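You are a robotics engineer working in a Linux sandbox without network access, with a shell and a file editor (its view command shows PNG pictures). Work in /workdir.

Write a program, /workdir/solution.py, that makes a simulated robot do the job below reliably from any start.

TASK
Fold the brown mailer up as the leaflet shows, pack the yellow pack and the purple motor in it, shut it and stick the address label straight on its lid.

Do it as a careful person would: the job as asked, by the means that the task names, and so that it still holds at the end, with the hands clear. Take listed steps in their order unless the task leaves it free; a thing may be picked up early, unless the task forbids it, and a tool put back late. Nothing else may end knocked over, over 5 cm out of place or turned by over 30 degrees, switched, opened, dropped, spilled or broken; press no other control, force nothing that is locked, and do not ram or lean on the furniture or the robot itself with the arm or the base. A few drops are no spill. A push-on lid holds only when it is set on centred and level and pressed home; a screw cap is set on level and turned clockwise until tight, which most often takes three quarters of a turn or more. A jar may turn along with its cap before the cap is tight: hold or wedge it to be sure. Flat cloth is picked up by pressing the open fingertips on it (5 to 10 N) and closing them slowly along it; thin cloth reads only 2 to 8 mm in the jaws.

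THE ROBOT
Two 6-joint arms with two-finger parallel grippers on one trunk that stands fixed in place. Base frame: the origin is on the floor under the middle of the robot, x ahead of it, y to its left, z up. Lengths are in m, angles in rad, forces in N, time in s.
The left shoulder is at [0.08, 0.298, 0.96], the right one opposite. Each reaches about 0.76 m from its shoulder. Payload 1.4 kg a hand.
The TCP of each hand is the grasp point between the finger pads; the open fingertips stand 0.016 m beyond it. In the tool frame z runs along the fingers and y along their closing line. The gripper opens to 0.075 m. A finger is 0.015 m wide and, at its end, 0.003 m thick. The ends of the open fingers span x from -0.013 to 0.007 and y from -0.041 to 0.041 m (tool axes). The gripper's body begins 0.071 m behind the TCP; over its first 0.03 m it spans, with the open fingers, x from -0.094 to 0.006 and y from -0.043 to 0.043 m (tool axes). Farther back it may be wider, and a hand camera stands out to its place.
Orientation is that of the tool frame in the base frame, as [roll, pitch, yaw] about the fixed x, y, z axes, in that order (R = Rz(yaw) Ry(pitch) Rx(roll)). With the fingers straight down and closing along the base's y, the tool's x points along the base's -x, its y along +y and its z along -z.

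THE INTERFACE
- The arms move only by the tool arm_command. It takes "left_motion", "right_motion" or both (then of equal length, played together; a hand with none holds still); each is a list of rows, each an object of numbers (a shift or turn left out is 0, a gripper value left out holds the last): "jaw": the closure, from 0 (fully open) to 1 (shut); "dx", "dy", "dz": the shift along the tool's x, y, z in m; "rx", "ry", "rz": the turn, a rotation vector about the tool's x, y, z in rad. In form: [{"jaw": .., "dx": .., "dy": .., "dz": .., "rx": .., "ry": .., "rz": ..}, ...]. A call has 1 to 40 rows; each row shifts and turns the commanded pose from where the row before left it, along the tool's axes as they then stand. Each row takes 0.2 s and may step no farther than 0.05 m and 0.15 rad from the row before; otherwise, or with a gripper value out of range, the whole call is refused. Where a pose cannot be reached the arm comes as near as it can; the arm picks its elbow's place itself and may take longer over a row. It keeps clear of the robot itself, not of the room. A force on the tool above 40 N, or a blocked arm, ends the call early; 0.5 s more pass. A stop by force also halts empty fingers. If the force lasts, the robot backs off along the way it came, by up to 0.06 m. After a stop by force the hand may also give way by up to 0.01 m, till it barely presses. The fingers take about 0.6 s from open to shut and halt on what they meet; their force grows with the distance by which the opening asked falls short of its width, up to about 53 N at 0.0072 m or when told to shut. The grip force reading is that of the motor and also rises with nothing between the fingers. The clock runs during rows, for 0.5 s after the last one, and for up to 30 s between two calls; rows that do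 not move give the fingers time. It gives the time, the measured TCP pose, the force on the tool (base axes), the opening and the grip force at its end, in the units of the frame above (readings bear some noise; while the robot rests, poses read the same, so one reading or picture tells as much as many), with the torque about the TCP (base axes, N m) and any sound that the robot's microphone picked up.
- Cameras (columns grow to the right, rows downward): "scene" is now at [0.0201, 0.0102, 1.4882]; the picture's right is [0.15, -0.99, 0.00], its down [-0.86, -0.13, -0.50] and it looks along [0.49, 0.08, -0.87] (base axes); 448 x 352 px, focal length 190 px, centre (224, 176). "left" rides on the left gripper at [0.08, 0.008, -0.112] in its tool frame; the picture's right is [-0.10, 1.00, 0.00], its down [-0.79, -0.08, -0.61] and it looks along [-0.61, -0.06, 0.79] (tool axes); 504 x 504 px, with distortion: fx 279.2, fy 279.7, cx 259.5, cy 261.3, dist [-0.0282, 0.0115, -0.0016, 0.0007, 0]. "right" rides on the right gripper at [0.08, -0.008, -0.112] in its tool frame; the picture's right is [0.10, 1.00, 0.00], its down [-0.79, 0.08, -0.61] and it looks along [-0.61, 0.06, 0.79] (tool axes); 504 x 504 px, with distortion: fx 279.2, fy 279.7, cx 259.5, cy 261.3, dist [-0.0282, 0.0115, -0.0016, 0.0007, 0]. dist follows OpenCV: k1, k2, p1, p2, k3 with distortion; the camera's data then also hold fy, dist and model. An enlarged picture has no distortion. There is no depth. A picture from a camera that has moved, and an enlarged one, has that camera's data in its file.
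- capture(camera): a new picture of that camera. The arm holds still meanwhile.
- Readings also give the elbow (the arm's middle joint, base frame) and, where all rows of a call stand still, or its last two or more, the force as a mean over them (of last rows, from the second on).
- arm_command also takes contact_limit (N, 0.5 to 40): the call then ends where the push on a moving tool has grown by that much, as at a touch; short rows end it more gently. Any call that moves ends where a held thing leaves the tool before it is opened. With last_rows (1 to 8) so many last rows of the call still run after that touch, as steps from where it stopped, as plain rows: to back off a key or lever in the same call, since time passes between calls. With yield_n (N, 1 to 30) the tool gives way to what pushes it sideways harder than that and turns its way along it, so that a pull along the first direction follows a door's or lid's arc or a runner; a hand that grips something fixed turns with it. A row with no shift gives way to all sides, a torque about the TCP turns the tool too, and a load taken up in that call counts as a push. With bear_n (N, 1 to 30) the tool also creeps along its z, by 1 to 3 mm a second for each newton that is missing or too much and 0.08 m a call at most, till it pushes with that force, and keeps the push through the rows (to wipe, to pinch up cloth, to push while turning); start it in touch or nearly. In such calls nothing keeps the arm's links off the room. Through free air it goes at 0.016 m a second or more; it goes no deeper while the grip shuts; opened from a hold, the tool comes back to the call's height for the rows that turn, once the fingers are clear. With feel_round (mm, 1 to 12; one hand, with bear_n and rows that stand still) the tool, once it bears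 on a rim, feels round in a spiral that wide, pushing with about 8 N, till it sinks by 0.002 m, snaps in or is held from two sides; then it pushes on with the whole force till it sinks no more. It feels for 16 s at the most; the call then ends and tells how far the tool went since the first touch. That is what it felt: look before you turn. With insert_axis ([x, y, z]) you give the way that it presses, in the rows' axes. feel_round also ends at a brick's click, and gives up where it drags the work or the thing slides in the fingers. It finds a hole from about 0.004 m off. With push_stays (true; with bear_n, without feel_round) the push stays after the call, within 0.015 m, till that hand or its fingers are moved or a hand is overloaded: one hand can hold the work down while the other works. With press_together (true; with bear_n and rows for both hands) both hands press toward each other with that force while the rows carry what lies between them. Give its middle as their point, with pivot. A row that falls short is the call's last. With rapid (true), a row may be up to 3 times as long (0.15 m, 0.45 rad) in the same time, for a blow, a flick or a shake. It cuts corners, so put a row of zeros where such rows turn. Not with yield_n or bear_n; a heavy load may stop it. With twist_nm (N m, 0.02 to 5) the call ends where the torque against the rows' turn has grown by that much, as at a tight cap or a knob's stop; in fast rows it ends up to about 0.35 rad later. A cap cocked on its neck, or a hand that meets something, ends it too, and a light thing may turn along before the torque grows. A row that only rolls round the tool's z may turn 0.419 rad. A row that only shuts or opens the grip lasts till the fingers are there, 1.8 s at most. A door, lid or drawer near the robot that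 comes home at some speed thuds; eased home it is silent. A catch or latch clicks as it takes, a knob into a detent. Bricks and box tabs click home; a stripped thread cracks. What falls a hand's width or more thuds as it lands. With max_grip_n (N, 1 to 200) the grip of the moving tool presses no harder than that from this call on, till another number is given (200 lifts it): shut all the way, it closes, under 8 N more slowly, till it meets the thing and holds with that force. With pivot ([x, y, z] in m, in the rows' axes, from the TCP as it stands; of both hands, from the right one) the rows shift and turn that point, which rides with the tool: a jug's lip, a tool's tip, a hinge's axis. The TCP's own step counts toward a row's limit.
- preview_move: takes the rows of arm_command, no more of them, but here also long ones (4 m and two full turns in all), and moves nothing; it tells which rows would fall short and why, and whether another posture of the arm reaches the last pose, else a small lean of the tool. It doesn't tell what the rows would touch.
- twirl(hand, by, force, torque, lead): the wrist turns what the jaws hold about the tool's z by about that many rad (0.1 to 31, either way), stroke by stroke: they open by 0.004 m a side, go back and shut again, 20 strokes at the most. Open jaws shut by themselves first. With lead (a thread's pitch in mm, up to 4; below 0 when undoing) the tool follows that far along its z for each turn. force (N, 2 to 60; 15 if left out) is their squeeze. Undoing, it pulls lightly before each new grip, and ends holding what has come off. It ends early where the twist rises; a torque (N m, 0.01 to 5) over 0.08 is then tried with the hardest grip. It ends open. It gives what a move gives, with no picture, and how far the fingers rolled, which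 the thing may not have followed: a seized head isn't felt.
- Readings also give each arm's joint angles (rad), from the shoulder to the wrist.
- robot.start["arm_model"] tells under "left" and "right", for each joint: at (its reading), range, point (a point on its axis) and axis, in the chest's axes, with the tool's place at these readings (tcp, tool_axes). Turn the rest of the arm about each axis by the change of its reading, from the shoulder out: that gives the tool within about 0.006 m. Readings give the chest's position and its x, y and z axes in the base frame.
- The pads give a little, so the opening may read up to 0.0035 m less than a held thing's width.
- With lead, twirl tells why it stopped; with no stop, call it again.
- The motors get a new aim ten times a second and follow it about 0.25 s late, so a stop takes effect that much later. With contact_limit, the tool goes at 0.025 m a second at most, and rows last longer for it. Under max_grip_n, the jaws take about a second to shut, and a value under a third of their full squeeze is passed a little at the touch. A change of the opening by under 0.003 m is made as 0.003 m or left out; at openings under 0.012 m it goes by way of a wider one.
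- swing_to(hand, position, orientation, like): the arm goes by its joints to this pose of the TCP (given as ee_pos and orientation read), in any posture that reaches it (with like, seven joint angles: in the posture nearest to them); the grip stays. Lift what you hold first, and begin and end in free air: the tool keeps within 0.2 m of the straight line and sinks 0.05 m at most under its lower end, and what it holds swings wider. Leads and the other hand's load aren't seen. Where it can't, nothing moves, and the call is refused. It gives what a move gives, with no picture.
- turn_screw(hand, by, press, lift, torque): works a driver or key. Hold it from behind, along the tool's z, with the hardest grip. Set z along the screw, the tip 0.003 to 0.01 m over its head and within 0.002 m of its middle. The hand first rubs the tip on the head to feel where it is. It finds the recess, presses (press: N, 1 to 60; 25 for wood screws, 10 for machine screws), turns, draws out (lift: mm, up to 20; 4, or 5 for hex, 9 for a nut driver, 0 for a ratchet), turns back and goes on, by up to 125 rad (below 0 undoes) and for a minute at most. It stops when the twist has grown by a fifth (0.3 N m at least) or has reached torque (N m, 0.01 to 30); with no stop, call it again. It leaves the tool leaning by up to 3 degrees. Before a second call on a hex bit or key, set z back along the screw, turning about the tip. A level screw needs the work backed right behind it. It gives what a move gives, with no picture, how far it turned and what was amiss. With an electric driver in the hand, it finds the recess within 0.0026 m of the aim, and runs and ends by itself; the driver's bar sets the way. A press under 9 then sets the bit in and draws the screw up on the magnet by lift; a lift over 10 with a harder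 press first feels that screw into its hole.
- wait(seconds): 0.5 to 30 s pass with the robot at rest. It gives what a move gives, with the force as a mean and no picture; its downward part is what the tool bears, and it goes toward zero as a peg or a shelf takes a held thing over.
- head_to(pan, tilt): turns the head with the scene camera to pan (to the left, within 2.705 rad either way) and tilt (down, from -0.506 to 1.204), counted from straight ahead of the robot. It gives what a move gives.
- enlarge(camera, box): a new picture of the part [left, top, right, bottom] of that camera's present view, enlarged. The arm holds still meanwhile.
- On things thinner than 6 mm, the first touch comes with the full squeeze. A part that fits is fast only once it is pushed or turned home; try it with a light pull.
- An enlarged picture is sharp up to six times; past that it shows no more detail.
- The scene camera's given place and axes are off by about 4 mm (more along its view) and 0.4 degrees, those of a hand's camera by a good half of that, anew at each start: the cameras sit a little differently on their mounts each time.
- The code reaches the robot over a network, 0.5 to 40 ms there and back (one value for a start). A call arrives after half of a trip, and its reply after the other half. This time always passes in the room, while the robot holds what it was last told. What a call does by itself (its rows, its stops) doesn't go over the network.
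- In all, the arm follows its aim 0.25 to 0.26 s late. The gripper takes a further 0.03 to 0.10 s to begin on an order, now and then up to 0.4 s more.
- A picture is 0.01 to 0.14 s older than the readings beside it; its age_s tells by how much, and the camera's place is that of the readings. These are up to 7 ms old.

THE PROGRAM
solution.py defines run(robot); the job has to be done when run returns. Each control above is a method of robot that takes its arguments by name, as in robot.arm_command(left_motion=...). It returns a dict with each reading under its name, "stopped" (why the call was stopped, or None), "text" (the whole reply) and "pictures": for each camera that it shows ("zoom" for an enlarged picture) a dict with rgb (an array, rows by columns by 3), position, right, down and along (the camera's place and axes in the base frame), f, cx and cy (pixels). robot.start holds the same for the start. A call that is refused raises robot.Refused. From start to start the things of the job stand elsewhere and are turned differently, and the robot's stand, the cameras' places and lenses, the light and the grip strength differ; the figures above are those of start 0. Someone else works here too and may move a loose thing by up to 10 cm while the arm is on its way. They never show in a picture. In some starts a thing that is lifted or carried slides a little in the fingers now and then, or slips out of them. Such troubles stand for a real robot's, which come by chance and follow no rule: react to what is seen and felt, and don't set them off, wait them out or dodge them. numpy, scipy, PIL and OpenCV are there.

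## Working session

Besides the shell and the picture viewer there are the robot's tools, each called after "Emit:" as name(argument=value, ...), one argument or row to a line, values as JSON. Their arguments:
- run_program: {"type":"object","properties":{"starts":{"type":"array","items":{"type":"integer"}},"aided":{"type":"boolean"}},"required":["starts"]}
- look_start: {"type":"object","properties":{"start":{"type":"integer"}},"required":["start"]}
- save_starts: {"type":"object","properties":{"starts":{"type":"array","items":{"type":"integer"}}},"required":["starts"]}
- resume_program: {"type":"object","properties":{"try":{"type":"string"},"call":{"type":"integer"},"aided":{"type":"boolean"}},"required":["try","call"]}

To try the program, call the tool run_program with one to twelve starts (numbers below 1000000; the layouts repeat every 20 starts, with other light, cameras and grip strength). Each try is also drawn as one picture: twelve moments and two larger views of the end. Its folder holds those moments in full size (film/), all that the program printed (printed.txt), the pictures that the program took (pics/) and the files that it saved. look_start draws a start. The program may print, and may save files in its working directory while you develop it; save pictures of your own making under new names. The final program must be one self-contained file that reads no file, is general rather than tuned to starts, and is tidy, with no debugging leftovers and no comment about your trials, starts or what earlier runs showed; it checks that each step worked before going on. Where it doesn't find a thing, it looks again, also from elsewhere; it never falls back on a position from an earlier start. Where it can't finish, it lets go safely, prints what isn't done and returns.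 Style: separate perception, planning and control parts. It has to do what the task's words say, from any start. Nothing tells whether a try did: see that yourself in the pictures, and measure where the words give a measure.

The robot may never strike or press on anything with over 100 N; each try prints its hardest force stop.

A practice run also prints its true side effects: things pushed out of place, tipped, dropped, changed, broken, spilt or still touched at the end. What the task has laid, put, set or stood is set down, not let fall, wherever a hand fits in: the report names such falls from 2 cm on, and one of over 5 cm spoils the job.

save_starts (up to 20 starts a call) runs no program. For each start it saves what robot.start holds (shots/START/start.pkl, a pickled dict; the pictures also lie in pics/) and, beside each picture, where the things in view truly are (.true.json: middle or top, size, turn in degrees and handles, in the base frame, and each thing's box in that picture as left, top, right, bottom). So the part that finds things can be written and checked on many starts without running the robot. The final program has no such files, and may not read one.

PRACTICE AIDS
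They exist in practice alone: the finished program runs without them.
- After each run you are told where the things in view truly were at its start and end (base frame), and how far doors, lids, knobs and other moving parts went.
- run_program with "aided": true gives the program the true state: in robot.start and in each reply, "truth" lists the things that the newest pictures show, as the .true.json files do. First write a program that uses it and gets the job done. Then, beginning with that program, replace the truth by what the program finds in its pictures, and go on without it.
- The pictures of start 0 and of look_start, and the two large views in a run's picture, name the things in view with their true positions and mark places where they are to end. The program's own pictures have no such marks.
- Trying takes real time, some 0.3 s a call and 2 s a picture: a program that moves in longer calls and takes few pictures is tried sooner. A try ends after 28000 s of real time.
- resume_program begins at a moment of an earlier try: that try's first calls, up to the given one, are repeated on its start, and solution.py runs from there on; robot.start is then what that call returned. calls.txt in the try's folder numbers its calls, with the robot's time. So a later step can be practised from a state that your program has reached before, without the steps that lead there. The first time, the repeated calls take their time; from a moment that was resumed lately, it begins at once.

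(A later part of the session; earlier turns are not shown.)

```bash
cd /workdir && sed -n 930,1330p final.py
```

```text
# Planning: hand poses for a piece of work, and routes between them
# ======================================================================================
class Way:
    """A place for a point of the tool, the tool's axes, the jaws' opening and the push, in the base frame."""

    def __init__(self, T, opening=0.0, point=TIP, force=(0, 0, 0)):
        self.T, self.opening, self.point, self.force = T, opening, np.asarray(point, float), np.asarray(force, float)
        self.room = PLENTY

    def pushing(self, force):
        return Way(self.T, self.opening, self.point, force)

    def opened(self, opening):
        return Way(self.T, opening, self.point, self.force)

    def moved(self, shift):
        return Way(shifted(self.T, shift), self.opening, self.point)

    def backed(self, distance):
        return self.moved(-distance * self.T[..., :3, 2])


def way(frame, place, R, opening=0.0, point=TIP, force=(0, 0, 0)):
    """A Way that is given in another frame."""
    return Way(frame @ pose(np.asarray(place) - turned(R, point), R), opening, point, turned(frame[..., :3, :3], force))


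@dataclass
class Stage:
    """One moment of a piece of work: the scene then, the hands' ways and what their fingers touch."""
    scene: Scene
    ways: dict
    touched: dict
    anchored: bool = False     # the ways do not go by the mailer's place
    step: float = 0.02         # length of the rows that lead here; None where the stage only has to leave room
    free: bool = False         # the hands come here by any free route ...
    load: tuple = None         # ... maybe with a block in the jaws
    pause: float = None        # seconds of rest
    settle: bool = False       # the working hand makes good what it lags
    check: object = None       # raises Trouble unless all is well
    grip: float = None         # the greatest squeeze from here on
    weighed: bool = True


class Script:
    """The stages of a piece of work for a working and a holding hand; what is not given anew stays as it is."""

    def __init__(self, hand, scene, touched=(), held=(), anchored=False):
        self.hand, self.scene, self.anchored, self.ways, self.stages = hand, scene, anchored, {}, []
        self.touched = {hand: touched, other_than(hand): held}
        self.release = 0.025       # how far the jaws open when the work is broken off

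    def add(self, work=None, hold=None, scene=None, **manner):
        given = {self.hand: work, other_than(self.hand): hold}
        self.ways = {**self.ways, **{hand: w for hand, w in given.items() if w}}
        self.scene = scene or self.scene
        self.stages.append(Stage(self.scene, self.ways, self.touched, self.anchored, **manner))

    def via(self, *given, **manner):
        """A stage that lies so near to others that its room need not be looked at."""
        self.add(*given, weighed=False, **manner)

    def or_else(self, **angles):
        """The last stage has to leave room at these angles, too."""
        self.stages.append(Stage(self.scene.but(**angles), self.ways, self.touched, step=None))


def leeway(arms, stages, cost, limit, moves=None):
    """For each candidate: the least room (m) that the arms have in these stages, and its cost with that of the
    tight places added. Candidates whose cost passes the limit are given up.

    With `moves`, the mailer is first taken along these displacements, and the work is done at the last one."""
    count, joints, stages = len(cost), {}, [stage for stage in stages if stage.weighed]
    least, cost = np.full(count, PLENTY), cost.copy()

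    def weigh(room, which=slice(None), weight=1):
        least[which] = np.minimum(least[which], room)
        cost[which] += weight * np.maximum(WANTED_ROOM - room, 0) ** 3 / WANTED_ROOM ** 2

    if moves:
        weigh(stages[0].scene.room_on_the_way(moves), weight=4)
    for stage in stages:
        for hand, w in stage.ways.items():
            if w not in joints:
                arm, moved = arms[hand], moves[-1] if moves and not stage.anchored else np.eye(4)
                q = np.broadcast_to(arm.joints_for(moved @ w.T, 2), (count, 6))
                joints[w] = [q, q + arm.lead(q, turned(moved[..., :3, :3], w.force), w.point) if w.force.any() else q]
                slack = np.minimum(arm.slack(np.array(joints[w])).min(0), arm.slack(arm.solve(inv(arm.foot) @ moved @ w.T)))
                weigh(np.minimum(w.room, 0.004 + 0.08 * slack))
    cost[np.argsort(cost)[300:]] += 1
    limit = min(limit, 1.0)
    for stage in stages:
        alive = np.flatnonzero(cost <= limit)
        if not len(alive):
            break
        limbs = {hand: [Limb(arms[hand], q[alive], w.opening, truly) for q, truly in zip(joints[w], (True, False))]
                 for hand, w in stage.ways.items()}
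        for hand, (true, aimed) in limbs.items():
            room = stage.scene.room(true, stage.touched[hand], moved=moves[-1][alive] if moves else None)
            weigh(np.minimum(room, aimed.room_to_trunk()), alive)
        if len(limbs) == 2:
            weigh(np.min([a.room_to_limb(b) for a, b in zip(limbs["left"], limbs["right"])], 0), alive)
    return least, np.where(cost <= limit, cost, cost + 1)


def breed(judge, ranges, seed=0, hint=None, rounds=30, count=200, kept=40):
    """Values in these ranges of which the judge thinks best, with the room and the cost that it gives them."""
    rng = np.random.default_rng(seed)
    low, high = np.array(list(ranges.values()), float).T
    values = rng.uniform(low, high, (1200, len(low)))
    if hint:
        known = [name in hint for name in ranges]
        values[:1 if all(known) else 300, known] = [hint[name] for name in ranges if name in hint]
    best = np.zeros((0, len(low) + 2))
    for turn in range(rounds):
        least, cost = judge(dict(zip(ranges, values.T)), best[-1, -1] if turn else np.inf)
        best = np.vstack([best, np.c_[values, least, cost]])
        best = best[np.argsort(best[:, -1])[:kept]]
        a, b, c = best[rng.integers(kept, size=(3, count)), :-2]
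        step = rng.normal(size=a.shape) * (high - low) * 10 ** rng.uniform(-1.7, -0.5, (count, 1))
        values = a + (b - c) * rng.uniform(-0.4, 0.6, (count, 1)).clip(0) + step * (rng.uniform(size=a.shape) < 0.35)
        values = np.clip(values, low, high)
    return dict(zip(ranges, best[0])), best[0, -2], best[0, -1]


HANDY_PLACE = pose([0.42, 0, 0], rot(-Z * np.pi / 2))
RELOCATIONS = dict(shift_x=(-0.12, 0.12), shift_y=(-0.16, 0.16), swing=(-60, 60))


def handy_place(scene, from_feeder):
    """The place where both arms reach the mailer best, as far as the feeder allows."""
    return shifted(HANDY_PLACE, vec(0, max(scene.blocks["feeder"][0][1, 3] + from_feeder, 0.02), scene.floor))


def awkwardness(box, place=HANDY_PLACE, filled=False):
    """A cost that grows as the mailer stands farther from a place. Once filled, it should keep facing the robot for its label."""
    turn = np.abs(yaw_of(inv(place) @ box))
    return 0.02 * np.linalg.norm((box - place)[..., :2, 3], axis=-1) + 0.003 * turn + 0.1 * filled * np.maximum(turn - 0.3, 0)


def relocation(box, share, shift_x, shift_y, swing):
    return pose(share * vec(shift_x, shift_y, 0)) @ turn_about(box[:3, 3], vec(0, 0, rad(share * swing)))


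def handiest_relocation(scene):
    """Of the relocations for which there is room, the one that ends nearest to the handy place."""
    values = np.random.default_rng(0).uniform(*np.transpose(list(RELOCATIONS.values())), (1000, 3))
    moves = [relocation(scene.box, share, *values.T) for share in np.linspace(0, 1, 7)]
    cost = awkwardness(moves[-1] @ scene.box) + 2 * np.maximum(0.012 - scene.room_on_the_way(moves), 0)
    return dict(zip(RELOCATIONS, values[np.argmin(cost)]))


def making_way(scene, name, lookouts, berth):
    """The move that brings the mailer as near to its handy place as leaves a berth round the lines from an item to
    the lookouts; None where that would gain little."""
    goal, corners = handy_place(scene, 0.27), PANEL_CORNERS["base"]
    x, y = np.c_[[0, 0], (goal - scene.box)[:2, 3:] + np.mgrid[-0.08:0.11:0.02, -0.14:0.19:0.02].reshape(2, -1)]
    swing = np.degrees(yaw_of(inv(scene.box) @ goal)) * (np.arange(len(x)) > 0)
    moves = [relocation(scene.box, share, x, y, swing) for share in np.linspace(0, 1, 9)]
    cost = 0.3 * np.abs(apply(moves[-1] @ scene.box, corners) - apply(goal, corners)).max((1, 2))
    cost[1:] += 6 * np.maximum(0.008 - scene.room_on_the_way(moves), 0)[1:]
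    if name in scene.blocks:
        item, card = scene.blocks[name][0][:3, 3], np.vstack(list(scene.points.values()))
        lines = np.vstack([np.linspace(item, item + 0.3 * unit(lookout - item), 12) for lookout in lookouts])
        cost += [2 * max(berth - cdist(P, card).min(), 0) for P in apply(inv(moves[-1]), lines)]
    return moves[-1][np.argmin(cost)] if cost.min() < cost[0] - 0.008 else None


def parking_place(scene, name, foot):
    """A place for an item at which the arm with this foot reaches it well and it is in the way of nothing."""
    low, high = np.sort(scene.board, 0)[[0, -1]]
    P = np.stack(np.meshgrid(*np.linspace(low, high, 60).T[:2], scene.floor + (SIZES[name][2] - CARD) / 2), -1).reshape(-1, 3)
    others = cdist(P, [T[:3, 3] for other, (T, _) in scene.blocks.items() if other != name]).min(1)
    reach = np.linalg.norm((P - foot)[:, :2], axis=1)
    short = [0.17 - scene.off_mailer(P), 3 * (0.05 - scene.on_board(P)), 3 * (0.11 - others),
             2 * (np.abs(reach - 0.36) - 0.06), 2 * (TRUNK_FRONT + 0.21 - P[:, 0])]
    return P[np.argmin(np.maximum(short, 0).sum(0) - 0.02 * P[:, 1])]


class Plan:
    """The best values for a hand's script, with the mailer where it is or where it had better be."""

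    def __init__(self, arms, scene, script_of, hand, ranges, dislike, seed, hint, elsewhere=False):
        def parted(values):
            return {name: values[name] for name in ranges}, {name: values.get(name, 0.0) for name in RELOCATIONS}

        def judge(values, limit):
            own, place = parted(values)
            cost = 0 * next(iter(own.values())) + (dislike(**own) if dislike else 0)
            moves = [relocation(scene.box, share, **place) for share in np.linspace(0, 1, 7)]
            cost = cost + awkwardness(moves[-1] @ scene.box, filled=scene.holds("pack"))
            return leeway(arms, script_of(hand, **own).stages, cost, limit, elsewhere and moves)

        values, self.room, self.cost = breed(judge, {**ranges, **RELOCATIONS} if elsewhere else ranges, seed, hint, 42 if elsewhere else min(8 + 2 * len(ranges), 32))
        self.hand, (self.values, place) = hand, parted(values)
        self.move = relocation(scene.box, 1, **place)


JOINT_REACH = np.array([0.45, 0.45, 0.4, 0.3, 0.22, 0.15])     # m of hand travel per rad, roughly


def joint_line(a, b, step=0.025):
    return np.linspace(a, b, int(np.linalg.norm((b - a) * JOINT_REACH) / step) + 2)


def route(arm, scene, start, goal, opening, other, load=None):
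    """Joint angles that lead from start to goal clear of the scene and the other limb, or None."""
    def room(q):
        limb = Limb(arm, q, opening, load=load)
        least = np.minimum(scene.room(limb, tips_may_touch=False), limb.room_to_limb(other))
        return np.minimum(least, limb.points[..., 2].min(-1) - scene.floor)

    ends, berth = room(np.array([start, goal])), WANTED_ROOM

    def free(q, spare=0.0):
        wanted = berth
        for end, there in zip((start, goal), ends):
            wanted = np.minimum(wanted, there - 0.002 + 0.12 * np.linalg.norm((q - end) * JOINT_REACH, axis=1))
        return room(q) >= wanted + spare

    def joined(a, b):
        return free(joint_line(a, b)).all()

    if joined(start, goal):
        return [goal]
    rng, nodes, known = np.random.default_rng(0), np.array([start, goal]), {}
    for spread, berth in ((0.04, 0.02), (0.07, 0.02), (0.11, 0.02), (0.16, 0.016), (0.03, 0.012), (0.07, 0.008), (0.2, 0.004)):
        known = known if berth == WANTED_ROOM else {edge: True for edge in known if known[edge]}
        vias = start + rng.uniform(-0.2, 1.2, (400, 1)).clip(0, 1) * (goal - start)
        T = arm.chain(vias)[0]
        back, up = rng.uniform(-1, 2, (2, 400, 1)).clip(0) * spread
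        vias = arm.solve(shifted(T, up * Z - back * T[:, :3, 2])) + rng.normal(size=(400, 6)) * rng.uniform(size=(400, 1)) * spread / JOINT_REACH
        vias = vias[arm.slack(vias) > 0.05]
        nodes = np.vstack([nodes, vias[free(vias, 0.006)] if len(vias) else vias])
        length = cdist(nodes * JOINT_REACH, nodes * JOINT_REACH)
        graph = np.where(length <= np.sort(length, 1)[:, [min(12, len(nodes) - 1)]], length, 0)
        for _ in range(40):
            for edge in [edge for edge, fine in known.items() if not fine]:
                graph[edge] = graph[edge[::-1]] = 0
            before, path = dijkstra(graph, False, 1, True)[1], [0]
            while path[-1] not in (1, -9999):
                path.append(before[path[-1]])
            if path[-1] != 1:
                break
            edges = list(zip(path, path[1:]))
            known.update({edge: joined(*nodes[list(edge)]) for edge in edges if edge not in known})
            if all(known[edge] for edge in edges):
                kept = [0]
                while kept[-1] < len(path) - 1:
                    kept.append(next(k for k in range(len(path) - 1, 0, -1)
                                     if k == kept[-1] + 1 or joined(nodes[path[kept[-1]]], nodes[path[k]])))
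                return [nodes[path[k]] for k in kept[1:]]
    return None


def viewpoints(arm, scene, other, view, camera, count=8):
    """Joint angles, as unlike each other as can be, from which a hand's camera (at this pose on the tool) sees the blank."""
    rng, middle = np.random.default_rng(0), apply(scene.box, BACK_CREASE)
    home = np.degrees(np.arctan2(*(arm.base - middle)[1::-1]))
    T = pose(middle + rng.uniform((-0.2, -0.2, 0.08), (0.12, 0.2, 0.17), (5000, 3)),
             aim(*rng.uniform((0, 0, home - 130), (360, 60, home + 130), (5000, 3)).T))
    T = T[arm.slack(arm.solve(T)) > 0.2]
    pixels = view.pixels(apply(view.T @ inv(T @ camera) @ scene.box, EDGE_POINT[EDGE_CUT]))
    seen = (view.shows(pixels, 25) & (sample(np.float32(view.hidden), pixels) < 0.5)).mean(1)
    q = arm.solve(T[np.argsort(-seen)[:max((seen > 0.55).sum(), 60)]])
    limb = Limb(arm, q, 0)
    q = q[np.minimum(scene.room(limb, tips_may_touch=False), limb.room_to_limb(other) - 0.02) > 0.029]
    chosen = [0]
    for _ in range(count - 1):
        chosen.append(np.argmax(cdist(q, q[chosen]).min(1)))
    for k in range(1, count):
        chosen[k:] = sorted(chosen[k:], key=lambda later: np.linalg.norm(q[later] - q[chosen[k - 1]]))
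    return q[chosen]


# ======================================================================================
# Planning: the ways of the fingertips, in the frame of the mailer
# ======================================================================================
TIP_HALF_WIDTH = 0.007
SET_SHARE = 0.56           # of the angle at which a crease is held for some seconds, it keeps this share
SHUT_FINGERS = np.array([p for s in np.arange(0, 0.081, 0.005) for p in finger_corners(0, s)]) - TIP
LID_AND_WINGS = both_halves([(0.126, 0.11), (0.126, 0.28)])
FRONT_AND_EARS = both_halves([(0.127, -0.1165), (0.127, -0.05)])
BLANK_BARS = both_halves([(0.218, -0.046), (0.218, 0.046)]), both_halves([(0.066, -0.1165), (0.066, 0.27)])
PUSHED_EDGES = np.array([[(side * u, v, 0), (side * out_u, out_v, 0)] for side in (-1, 1) for u, v, out_u, out_v in (
    (0.07, -0.1165, 0, -1), (0.1272, -0.085, 1, 0), (0.195, -0.047, 0, -1), (0.195, 0.047, 0, 1), (0.128, 0.176, 1, 0), (0.067, 0.245, 1, 0))])

# Of each item: where it is gripped, its widths there, the quarter turns between grips, the squeeze, points that the
# fingers keep off, a point on its top, the turn after which it looks the same, where it is set down in the mailer
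# (u, v, yaw), the play in that yaw, and the span of u in which it may end.
ITEMS = {"pack": dict(grip=(0, 0, 0.004), widths=np.array([0.04, 0.056]), every=1, squeeze=9, spared=[(0, 0, -0.1)],
                      top=0.013 * Z, alike=180, seat=(0.02, 0.004, 90), turns=(0, 0), span=np.array([0.028, 0.041])),
         "motor": dict(grip=(0.019, 0, -0.007), widths=np.array([0.026, 0.026]), every=2, squeeze=30,
                       spared=[(0, y, z) for y in (-0.019, 0.019) for z in (-0.01, 0.002)] + [(-0.026, 0, 0.018)],
                       top=0.002 * Z - 0.012 * X, alike=0, seat=(-0.025, 0.004, -90), turns=(-180, 180), span=np.array([-0.031, -0.015]))}
# Far out the hand cannot turn freely; then it takes the pack askew and the motor by its shaft.
FAR_GRIPS = {"pack": dict(widths=np.array([0.056, 0.056]), every=0.05, spared=block(-SIZES["pack"] / 2, SIZES["pack"] / 2)),
             "motor": dict(grip=(-0.026, 0, 0.014), widths=np.array([0.01, 0.01]), every=0.05, spared=MOTOR_BODY)}
LABEL_SEAT = pose([-0.002, -0.002, 0.0665])


def tip_reach(R, direction, opening=0.0):
    """How far the fingertips stand out from their middle in a direction."""
    return TIP_HALF_WIDTH * np.abs(dot(R[..., 0], direction)) + (opening / 2 + FINGER_END) * np.abs(dot(R[..., 1], direction))


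def pad(R, opening, direction):
    """The end of the pad that faces in this direction."""
    return vec(0, -np.sign(dot(R[..., 1], direction)) * opening / 2, TIP[2])


def straddling(box, u, v, heading, tilt, opening=0.06):
    """Both fingertips set on the flat card, apart, so that it can neither slide nor turn."""
    R = aim(heading, tilt, heading + 180)
    return way(box, vec(u, v, CARD / 2 + tip_reach(R, Z)), R, opening)


def scooping(scene, u, R, opening, squeeze, lift, depth):
    """A pad, with the axes R (base frame), against the front wall's free edge, which friction carries round the back crease."""
    edge = apply(scene.panel("front"), vec(u, -0.1165, 0))
    along = unit(apply(scene.panel("front"), -0.1165 * Y) - apply(scene.box, BACK_CREASE))
    return way(np.eye(4), edge - CARD / 3 * Z, R, opening, pad(R, opening, np.cross(Z, scene.box[:3, 0])) - depth * Z,
               lift * np.cross(along, scene.box[:3, 0]) - squeeze * along)


def sweeping(frame, outline, u, v, R, push=0.0, parts=()):
    """Shut fingers with the axes R (base frame) against the outer face of a panel that lies at this frame.

    Of the parts of the panel, they should touch the first and stay off the others."""
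    R = frame[:3, :3].T @ R
    P = vec(u, v, 0)[..., None, :] + SHUT_FINGERS @ np.swapaxes(R, -1, -2)
    reach = [(P[..., 2] - np.maximum(beyond(part, P), 0)).max(-1) for part in (outline, *parts)]
    w = way(frame, vec(u, v, -reach[0] - CARD / 2), R, force=vec(0, 0, push))
    w.room = 0.009 + 1.5 * (reach[1] - np.max(reach[2:], 0)) if parts else PLENTY
    return w


def lifting_lid(scene, u, v, R, push):
    """Shut fingers under the lid. They have no room where they cross its rim so steeply that they might miss it."""
    w = sweeping(scene.panel("lid"), LID_AND_WINGS, u, v, R, push)
    w.room = 0.085 + 0.11 * dot(R[..., 2], scene.panel("lid")[:3, 2])
    return w


def sparing_wing(w, scene, tag):
    """A way that lifts the lid by a wing. It has no room where the wing's crease would give before the back wall's,
    unless the fingers lie so flat under the wing that it cannot slip off them."""
    T = inv(scene.panel("lid")) @ w.T
    P = apply(T, SHUT_FINGERS + TIP)
    first = np.argmax(P[..., 2] - 3 * np.maximum(beyond(OUTLINES["wing" + tag], P), 0), -1)
    touch = np.take_along_axis(P, first[..., None, None], -2)[..., 0, :]
    levers, flank = (abs(touch[..., 0]) - OUTLINES["lid"][0, 0]) / (touch[..., 1] - BACK_CREASE[1]), np.abs(touch - apply(T, TIP))
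    w.room = np.minimum(w.room, np.maximum(0.16 * (0.42 - levers), 0.06 * (1 - np.arctan2(flank[..., 2], flank[..., 0]))))
    return w


def rectangle(u0, u1, v0, v1):
    return np.array([(u0, v0), (u1, v0), (u1, v1), (u0, v1)])


def with_one_finger(shut, opening, direction):
    """The way of shut fingers, made by the one of the open fingers that lies toward this direction."""
    point = pad(shut.T[..., :3, :3], opening, -direction)
    return Way(shut.T @ pose(TIP - point), opening, point, shut.force)


def pinching(frame, place, heading, flip, opening=0.0):
    """The jaws round a panel that lies at this frame, the fingers pointing along `heading` in its plane."""
    z = vec(cos(heading), sin(heading), 0)
    y = (np.sign(flip) + 0 * heading)[..., None] * Z
    return way(frame, place, np.stack([np.cross(y, z), y, z], -1), opening)


def leaning(across, lean):
    """Tool axes with the jaws closing along u: the tips swung toward +u by `across`, and toward +v by `lean`."""
    return rot(vec(0, -rad(across), 0)) @ aim(90, lean, -90)


def between(first, last, share):
    return [a + share * (b - a) for a, b in zip(first, last)]


# ======================================================================================
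# Control: moving the hands
# ======================================================================================
class Hands:
    """Turns ways into the robot's rows, allowing for the arms' errors and softness."""

    def __init__(self, robot, arms):
        self.robot, self.arms, self.reading = robot, arms, robot.start
        self.commanded, self.way, self.bias, self.sounds, self.unsure = {}, {}, {}, [], set()
        for hand in HANDS:
            self.way[hand], self.bias[hand] = Way(self.pose(hand), self.opening(hand)), np.zeros(3)
            self.take_as_it_stands(hand)

    def call(self, control, **arguments):
        try:
            reply = getattr(self.robot, control)(**arguments)
        except self.robot.Refused as refusal:
            raise Trouble(str(refusal)) from refusal
        if "left_ee_pos" in reply:
```

```bash
cd /workdir && sed -n 1330,1720p final.py
```

```text
        if "left_ee_pos" in reply:
            self.reading = reply
        return reply

    def joints(self, hand):
        return np.array(self.reading[hand + "_joint angles"])[JOINTS]

    def opening(self, hand):
        return float(self.reading[hand + "_opening"])

    def holds_something(self, hand):
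        return self.opening(hand) > self.way[hand].opening + 0.004

    def pose(self, hand):
        arm, q, w = self.arms[hand], self.joints(hand), self.way.get(hand)
        return arm.true_pose(q - JOINT_FLEX * arm.torques(q, w.force, w.point) if w else q)

    def limb(self, hand):
        return Limb(self.arms[hand], self.joints(hand)[None], self.opening(hand))

    def miss(self, hand):
        """From where the tool's working point should be to where it is."""
        w = self.way[hand]
        return apply(self.pose(hand), w.point) - apply(w.T, w.point)

    def pose_as_read(self, hand):
        return pose(self.reading[hand + "_ee_pos"], Rotation.from_euler("xyz", self.reading[hand + "_orientation"]).as_matrix())

    def take_as_it_stands(self, hand):
        self.commanded[hand] = self.pose_as_read(hand)
        self.unsure.add(hand)

    def _row(self, hand, poses, q, opening):
        """The row that leads from the last of these poses toward joint angles; adds the pose that it leads to."""
        step = twist_of(inv(poses[-1]) @ self.arms[hand].chain(q)[0])
        step *= min(1, 0.049 / (np.linalg.norm(step[:3]) + 1e-9), 0.148 / (np.linalg.norm(step[3:]) + 1e-9))
        poses.append(poses[-1] @ twist(step))
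        return dict(zip(("dx", "dy", "dz", "rx", "ry", "rz"), step.tolist()),
                    jaw=float(np.clip(1 - opening / FULL_OPENING, 0, 1)))

    def _play(self, aims, carrying=False, **options):
        """Plays each hand's aims, which are joint angles and an opening. The robot also ends a call where a row falls
        a little short, or where card slides between the fingers as a lost load would; then the rest is played on."""
        count, done, stop = max(map(len, aims.values())), 0, None
        for _ in range(count // 40 + 14):
            poses = {hand: [self.commanded[hand]] for hand in aims}
            reply = self.call("arm_command", **options, **{
                hand + "_motion": [self._row(hand, poses[hand], *own[min(k, len(own) - 1)]) for k in range(done, min(done + 40, count))]
                for hand, own in aims.items()})
            self.sounds += re.findall(r"click|thud", reply["text"])
            short = re.findall(r"(left|right) hand out of reach.*?row (\d+).*?short by ([\d.]+) m and ([\d.]+) rad", reply["text"])
            played = min([int(row) for _, row, _, _ in short], default=min(40, count - done))
            self.commanded.update({hand: own[played] for hand, own in poses.items()})
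            if reply["stopped"]:
                stop = reply["stopped"]
                for hand in HANDS:
                    self.take_as_it_stands(hand)
                if carrying or "left the tool" not in stop:
                    break
                played, count = max(int(re.search(r"row (\d+)", reply["text"])[1]) - 1, 0), count + 1
            elif short:
                stop = "a pose is out of reach"
                if not all([self._fell_short(hand, *poses[hand][played - 1:played + 1], float(shift), float(turn)) for hand, _, shift, turn in short]):
                    break
            done += played
            if done >= count:
                return
        self.way.update({hand: Way(self.pose(hand), self.way[hand].opening) for hand in aims})
        raise Trouble(stop)

    def _fell_short(self, hand, before, aimed, shift, turn):
        """Reckons where a row that fell short by so much has left the command; tells whether that is near enough."""
        arm, q, w = self.arms[hand], self.joints(hand), self.way[hand]
        lag = twist_of(inv(aimed) @ arm.chain(q + arm.lead(q, w.force, w.point))[0])
        self.commanded[hand] = aimed @ twist(np.r_[shift * unit(lag[:3]), turn * unit(lag[3:])])
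        self.unsure.add(hand)
        return shift < (0.022 if w.force.any() else 0.012) and turn < 0.1

    def make_sure(self, hand):
        """In free air: gives the robot the commanded pose outright, after a stop has left it known only roughly."""
        if hand in self.unsure:
            T = self.commanded[hand]
            self.call("swing_to", hand=hand, position=T[:3, 3].tolist(), like=list(self.reading[hand + "_joint angles"]),
                      orientation=Rotation.from_matrix(T[:3, :3]).as_euler("xyz").tolist())
            self.unsure.remove(hand)

    def follow(self, legs, **options):
        """Takes the hands through legs, each a way for every hand that moves and the length of a row."""
        last = dict(self.way)
        aims = {hand: [] for hand in HANDS if last[hand].force.any() or any(hand in ways for ways, _ in legs)}
        for ways, step in legs:
            count = max(self._rows_needed(last[hand], w, step) for hand, w in ways.items())
            for hand in aims:
                arm, a, b = self.arms[hand], last[hand], ways.get(hand, last[hand])
                for share in np.arange(1, count + 1) / count:
                    q = arm.joints_for(shifted(blend(a.T, b.T, share, b.point), self.bias[hand]))
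                    q = q + (1 - share) * arm.lead(q, a.force, a.point) + share * arm.lead(q, b.force, b.point)
                    if arm.slack(q) < -0.05:
                        raise Trouble(f"the {hand} hand cannot reach")
                    aims[hand].append((q, a.opening + share * (b.opening - a.opening)))
                last[hand] = b
        self.way = last
        self._play(aims, **options)

    def go(self, hand, *ways, step=0.02, **options):
        self.follow([({hand: w}, step) for w in ways], **options)

    def wait(self, seconds):
        self.call("wait", seconds=seconds)

    @staticmethod
    def _rows_needed(a, b, step):
        return int(np.ceil(max(0.5, np.linalg.norm(apply(a.T, b.point) - apply(b.T, b.point)) / step,
                               np.linalg.norm(a.T[:3, 3] - b.T[:3, 3]) / 0.035, np.linalg.norm(a.force - b.force) / 3,
                               np.linalg.norm(rotvec(a.T[:3, :3].T @ b.T[:3, :3])) / 0.12,
                               abs(a.opening - b.opening) / 0.02) - 1e-6))

    def settle(self, hand, within=0.001):
        """In free air: aims past the way by what the joints' friction leaves."""
        for _ in range(3):
            miss = self.miss(hand)
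            if np.linalg.norm(miss) < within or np.linalg.norm(self.bias[hand]) > 0.008:
                return
            self.bias[hand] = self.bias[hand] - np.clip(miss, -0.004, 0.004)
            self.go(hand, self.way[hand])

    def touch_down(self, hand):
        """While the fingers press on something level: takes its height to be as they feel it."""
        self.bias[hand] = np.clip(self.miss(hand)[2], -0.008, 0.004) * Z

    def _joint_path(self, hand, goal, scene, other, load):
        """Joint angles, a row apart, that take a hand to a way through free air."""
        arm = self.arms[hand]
        q, there = arm.solve(self.commanded[hand]), arm.joints_for(goal.T)
        vias = route(arm, scene, q, there, goal.opening, other, load) if arm.slack(there) > -0.04 else None
        if vias is None:
            return None
        path = []
        for via in vias:
            T = arm.chain(np.linspace(q, via, 100))[0]
            steps = inv(T[:-1]) @ T[1:]
            rows = np.r_[0, np.cumsum(np.maximum(np.linalg.norm(steps[:, :3, 3], axis=1) / 0.047,
                                                 Rotation.from_matrix(steps[:, :3, :3]).magnitude() / 0.143))]
            shares = np.interp(np.linspace(0, rows[-1], int(rows[-1]) + 2), rows, np.linspace(0, 1, 100))[1:]
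            path += [q + share * (via - q) for share in shares]
            q = via
        return np.array(path + [there])

    def travel(self, goals, scene, load=None):
        """Takes hands to their ways through free air: together where they keep apart, else one by one."""
        for order in (list(goals), list(goals)[::-1]):
            limbs, paths = {hand: self.limb(hand) for hand in HANDS}, {}
            for hand in order:
                paths[hand] = self._joint_path(hand, goals[hand], scene, limbs[other_than(hand)], load)
                if paths[hand] is None:
                    break
                limbs[hand] = Limb(self.arms[hand], paths[hand][-1:], goals[hand].opening)
            else:
                break
        else:
            raise NoRoom("no free route for the " + " and ".join(goals) + " hand")
        delay = 0
        while len(order) == 2 and delay < len(paths[order[0]]):
            time = np.arange(max(len(paths[order[0]]), len(paths[order[1]]) + delay))
            a, b = (Limb(self.arms[hand], paths[hand][np.clip(time - late, 0, len(paths[hand]) - 1)], FULL_OPENING)
                    for hand, late in zip(order, (0, delay)))
            room = a.room_to_limb(b)
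            if room.min() >= min(0.03, room[0] - 0.002, room[-1] - 0.002):
                break
            delay += 3
        aims = {hand: [(self.arms[hand].solve(self.commanded[hand]), self.way[hand].opening)] * late
                + [(q, goals[hand].opening) for q in paths[hand]] for hand, late in zip(order, (0, delay))}
        for hand in goals:
            self.way[hand], self.bias[hand] = goals[hand], np.zeros(3)
        self._play(aims, carrying=load is not None and any(map(self.holds_something, goals)))


# ======================================================================================
# Control: taking pictures
# ======================================================================================
class Eyes:
    """Takes pictures and gives them the true poses of their cameras."""

    def __init__(self, hands):
        self.hands, self.mount, self.board = hands, np.eye(4), None
        self.whole = View(hands.robot.start["pictures"]["scene"])

    def turn_head(self, pan, tilt):
        self.hands.call("head_to", pan=pan, tilt=tilt)
        self.whole = View(self.hands.call("capture", camera="scene")["pictures"]["scene"])

    def zoom(self, P, margin):
        """An enlarged picture from the head that shows these points with a margin (m) round them."""
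        size, pixels = self.whole.size, self.whole.pixels(np.vstack([P + margin * (X + Y), P - margin * (X + Y)]))
        half = np.clip((np.ptp(pixels, axis=0) / size).max(), 1 / 8, 1) * size / 2
        middle = np.clip((pixels.min(0) + pixels.max(0)) / 2, half, size - half)
        box = np.r_[middle - half, middle + half].round().astype(int).tolist()
        view = View(self.hands.call("enlarge", camera="scene", box=box)["pictures"]["zoom"])
        view.T = view.T @ self.mount
        return self._masked(view)

    def from_hand(self, hand):
        """A picture from a hand's camera, and that camera's pose on the tool as it is given."""
        view = View(self.hands.call("capture", camera=hand)["pictures"][hand])
        camera = inv(self.hands.pose_as_read(hand)) @ view.T
        view.T = self.hands.pose(hand) @ self.hands.arms[hand].mount @ camera
        return self._masked(view), camera

    def _masked(self, view):
        """The table has the colour of card, so only what shows against the board counts; nor do the hands."""
        parts = [apply(self.hands.pose(hand), part) for hand in HANDS for part in hand_parts(self.hands.opening(hand))]
        ahead = [view.pixels(P) for P in parts if apply(inv(view.T), P)[:, 2].min() > 0.02]
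        view.hidden = cv2.dilate(paint(view.card.shape, ahead), np.ones((9, 9))) > 0
        view.card *= ~view.hidden
        if self.board is not None:
            rim = np.linspace(self.board, np.roll(self.board, 1, 0), 30).reshape(-1, 3)
            view.card *= paint(view.card.shape, [view.pixels(rim)])
            view.bench = paint(view.card.shape, [view.pixels(rim + 0.1 * np.sign(rim - rim.mean(0)) * (0.4, 1, 0) + 0.02 * Z)]) > 0
        return view


# ======================================================================================
# The job, step by step
# ======================================================================================
class Steps:
    def plan(self, what, script_of, ranges_of, dislike=None, hands=HANDS, movable=True, least_room=-0.002):
        """The script for a piece of work, with the working hand and the values that leave the most room.

        Where it is much easier with the mailer elsewhere, the mailer is taken there instead."""
        def best(elsewhere, hint=None, *rivals):
            plans = [Plan(self.arms, self.scene, script_of, hand, ranges_of(hand), dislike, self.attempt,
                          hint or self.hints.get((what, hand, self.attempt)), elsewhere) for hand in hands]
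            plans = sorted([*plans, *rivals], key=lambda plan: -plan.cost)
            self.hints.update({(what, plan.hand, self.attempt): plan.values for plan in plans})
            return plans[-1]

        here = best(False)
        if movable and here.room < 0.008 + 0.004 * self.attempt and self.relocations[what, self.attempt] < 1 + 2 * (here.room < 0.002):
            there = best(True)
            if there.room < 0.006:
                there = best(True, handiest_relocation(self.scene), there)
            if there.cost < 0.7 * here.cost and there.room > -0.002:
                self.relocations[what, self.attempt] += 1
                self.carry(there.move)
                raise Postponed
        if here.room < least_room - 0.0015 * self.attempt:
            raise NoRoom("no room to " + what)
        return script_of(here.hand, **here.values)

    def perform(self, script):
        self.script = script
        self.hands.sounds.clear()
        self.hands.travel(script.stages[0].ways, self.scene, script.stages[0].load)
        self.check_unmoved()
        legs = []
        stages = [stage for stage in script.stages[1:] if stage.step]
        for stage in stages:
            if stage.free:
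                self.hands.travel({hand: w for hand, w in stage.ways.items() if w is not self.hands.way[hand]}, stage.scene, stage.load)
                continue
            legs.append((stage.ways, stage.step))
            if stage.pause is not None or stage.settle or stage is stages[-1]:
                self.hands.follow(legs, **({"max_grip_n": stage.grip} if stage.grip else {}))
                legs, self.scene = [], stage.scene
                if stage.settle:
                    self.hands.settle(script.hand)
                if stage.pause:
                    self.hands.wait(stage.pause)
                if stage.check:
                    stage.check()

    def home_bearing(self, hand):
        """The direction from the mailer to an arm's foot, in the mailer's frame."""
        u, v, _ = apply(inv(self.scene.box), self.arms[hand].base)
        return np.degrees(np.arctan2(v, u))

    def stance(self, hand, prefix="", tilt=(0, 48)):
        """Ranges of heading, tilt and roll that suit an arm."""
        home = self.home_bearing(hand)
        return {prefix + "heading": (home + 50, home + 310), prefix + "tilt": tilt, prefix + "roll": (home - 125, home + 125)}

    def pin(self, hand, tilt=(-35, 48)):
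        """Ranges of heading and tilt for the hand that holds the card down while this one works."""
        home = self.home_bearing(other_than(hand))
        return {"hold_heading": (home + 55, home + 305), "hold_tilt": tilt}

    def gape(self):
        """How wide the jaws come round the front wall, whose place is less sure while the blank can tip."""
        return 0.036 if "back" in self.done else 0.056

    def arrived(self, hand, within, otherwise):
        def check():
            if np.linalg.norm(self.hands.miss(hand)) > within:
                raise Trouble(otherwise)
        return check

    def gripped(self, hand, what):
        def check():
            if self.hands.opening(hand) < 0.0012:
                raise Trouble(f"the jaws missed the {what}")
        return check

    # ---- front and back wall ---------------------------------------------------------
    def raise_front(self, top):
        """Pins the back wall and lifts the front edge with a pad: once, to leave it clear of the board, and once more,
        until the wall slides into the jaws. Then bends both creases far enough for a finger to get under the walls."""
        scene = self.scene.laid_flat()
        forward, start, kink = scene.box[:3, 1], max(scene.angles["back"], 0), max(scene.angles["front"], 0)
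        flat, rest = start < 6 and kink < 15, top / 2

        def tipped(tip, front):
            return scene.but(scene.box @ turn_about(BACK_CREASE, -X * rad(tip)), back=tip, front=front)

        def script_of(hand, scoop_u, tilt, u, flip, skew, hold_u, hold_v, hold_heading, hold_tilt):
            def scoop(tip, squeeze=0.0, depth=0.0, leant=0.0, opening=0.06):
                R = scene.box[:3, :3] @ rot(vec(rad(tilt), 0, 0)) @ aim(180, leant * skew, 90 + 90 * np.sign(flip))
                return scooping(tipped(tip, 0 if flat else kink), scoop_u, R, opening, squeeze, min(tip / 8, 1.4, squeeze), depth)

            def bending(tip, angle, force=(0, 0, 0)):
                then = tipped(tip, angle)
                return pinching(then.panel("front"), place, 90 + skew, flip).pushing(then.box[:3, :3] @ force), None, then

            def scoop_up():
                first, depth = (0, 0) if flat else (start, 0.01)
                ledge = scene.on_board(apply(scene.box, vec(scoop_u, -0.1165, 0))) + (0 if flat else PLENTY)
                before = scoop(first, 0, depth).moved(-np.clip(ledge / 2, 0.0065, 0.009)[..., None] * forward)
                self.press_flat(s, before.moved(0.03 * Z), hold, 20, "back")
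                s.add(before.moved(0.002 * Z), step=0.012)
                s.ways[hand].room = ledge - 0.012
                if flat:
                    s.via(before.pushing(-8 * Z), pause=0, check=lambda: self.hands.touch_down(hand))
                    s.via(before.pushing(-3 * Z))
                    s.via(scoop(0).pushing(forward - 4 * Z), step=0.004)
                    s.via(scoop(0).pushing(7 * forward - 5 * Z), hold.pushing(-20 * Z - 3 * forward), pause=0)
                    for tip in (0, 1, 4, 10, 20):
                        s.add(scoop(tip, 7), None, tipped(tip, 0), step=0.012, weighed=tip == 10)
                    s.add(scoop(34, 7), None, tipped(34, 0), step=0.012, pause=0)
                    s.via(scoop(20, 3), step=0.03)
                    s.via(scoop(14).moved(-0.012 * forward))
                    s.via(before.moved(0.001 * Z), None, tipped(0, 0))
                    s.via(before.pushing(-3 * Z), pause=0)
                    s.via(scoop(0).pushing(3 * forward - 3 * Z), step=0.004)
                s.via(scoop(first, 6, depth), step=0.004, pause=0)
                for tip in np.linspace(first, max(40 - kink, first), 5):
                    s.via(scoop(tip, 6, depth, np.interp(tip, [first + 10, first + 60], [0, 0.8])), step=0.015)
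                last = max(56 - kink, first)
                s.add(scoop(last, 4, 0.016, 0.75, 0.04), None, tipped(last, kink), step=0.012, pause=0)
                s.add(bending(58, 24)[0].opened(0.02), hold.pushing(-16 * Z), tipped(58, 24), step=0.012, pause=0)
                s.via(*bending(58, 24), pause=0.5, check=self.gripped(hand, "front wall"))

            def take_standing_wall():
                grip = bending(start, min(kink, 100 - start))[0]
                self.press_flat(s, grip.opened(0.06).backed(0.06), hold, 20, "back")
                s.add(grip.opened(0.06), pause=0)
                s.via(grip, pause=0.5, check=self.gripped(hand, "front wall"))
                s.add(*bending(58, 34), step=0.015)

            place = vec(u, -0.094, 0)
            hold = straddling(scene.box, hold_u, hold_v + 0.032 * abs(cos(hold_heading)) - TIP_HALF_WIDTH * abs(sin(hold_heading)),
                              hold_heading, hold_tilt)
            s = Script(hand, tipped(start, kink), ["front", "front_earL", "front_earR"])
            (scoop_up if kink < 35 else take_standing_wall)()
            s.add(*bending(top, 16, 2.4 * Z), step=0.03, pause=6)
            s.via(*bending(55, 22), step=0.03)
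            s.via(None, hold)
            s.add(None, hold.backed(0.02), pause=0)
            s.via(None, self.aside(other_than(hand)).opened(0.02), free=True)
            s.via(*bending(40, 42), step=0.03)
            s.add(*bending(20, 62), step=0.03)
            for angle in (80, 94):
                then = scene.but(back=rest, front=angle)
                s.add(pinching(then.panel("front"), place, 90 + skew, flip).pushing(-3 * Z), None, then, step=0.008)
            s.stages[-1].pause = 2
            done = pinching(scene.but(front=75).panel("front"), place, 90 + skew, flip)
            s.via(done)
            s.via(done.opened(0.05))
            s.via(done.opened(0.05).backed(0.05), None, scene.but(back=rest, front=48), step=0.03)
            return s

        self.perform(self.plan("raise the front wall", script_of, lambda hand: dict(
            scoop_u=(-0.066, 0.066), tilt=(7, 9), u=(-0.062, 0.062), flip=(-1, 1), skew=(-48, 48), hold_u=(-0.068, 0.068), hold_v=(0.078, 0.108),
            **self.pin(hand, (-35, 52))), lambda scoop_u, u, hold_u, skew, **_:
            0.15 * abs(scoop_u - hold_u) + 0.1 * abs(scoop_u - u) + 0.01 * (abs(u) < 0.028) + 0.01 * (abs(scoop_u) < 0.022) + 1e-4 * abs(skew), movable=False))

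    def press_flat(self, script, work, hold, force, panel="base"):
        """Stages that set the holding fingers on a panel, which may stand tipped, and press it down."""
        pressed, ends = script.scene, apply(hold.T, [(0, y * hold.opening / 2, TIP[2]) for y in (-1, 1)])
        rise = apply(self.scene.panel(panel) @ inv(pressed.panel(panel)), ends) - ends
        rise = np.where(rise[..., 0, 2:] > rise[..., 1, 2:], rise[..., 0, :], rise[..., 1, :])
        script.add(work, hold.moved(rise + 0.03 * Z), self.scene)
        script.via(None, hold.moved(rise + 0.004 * Z), step=0.015)
```

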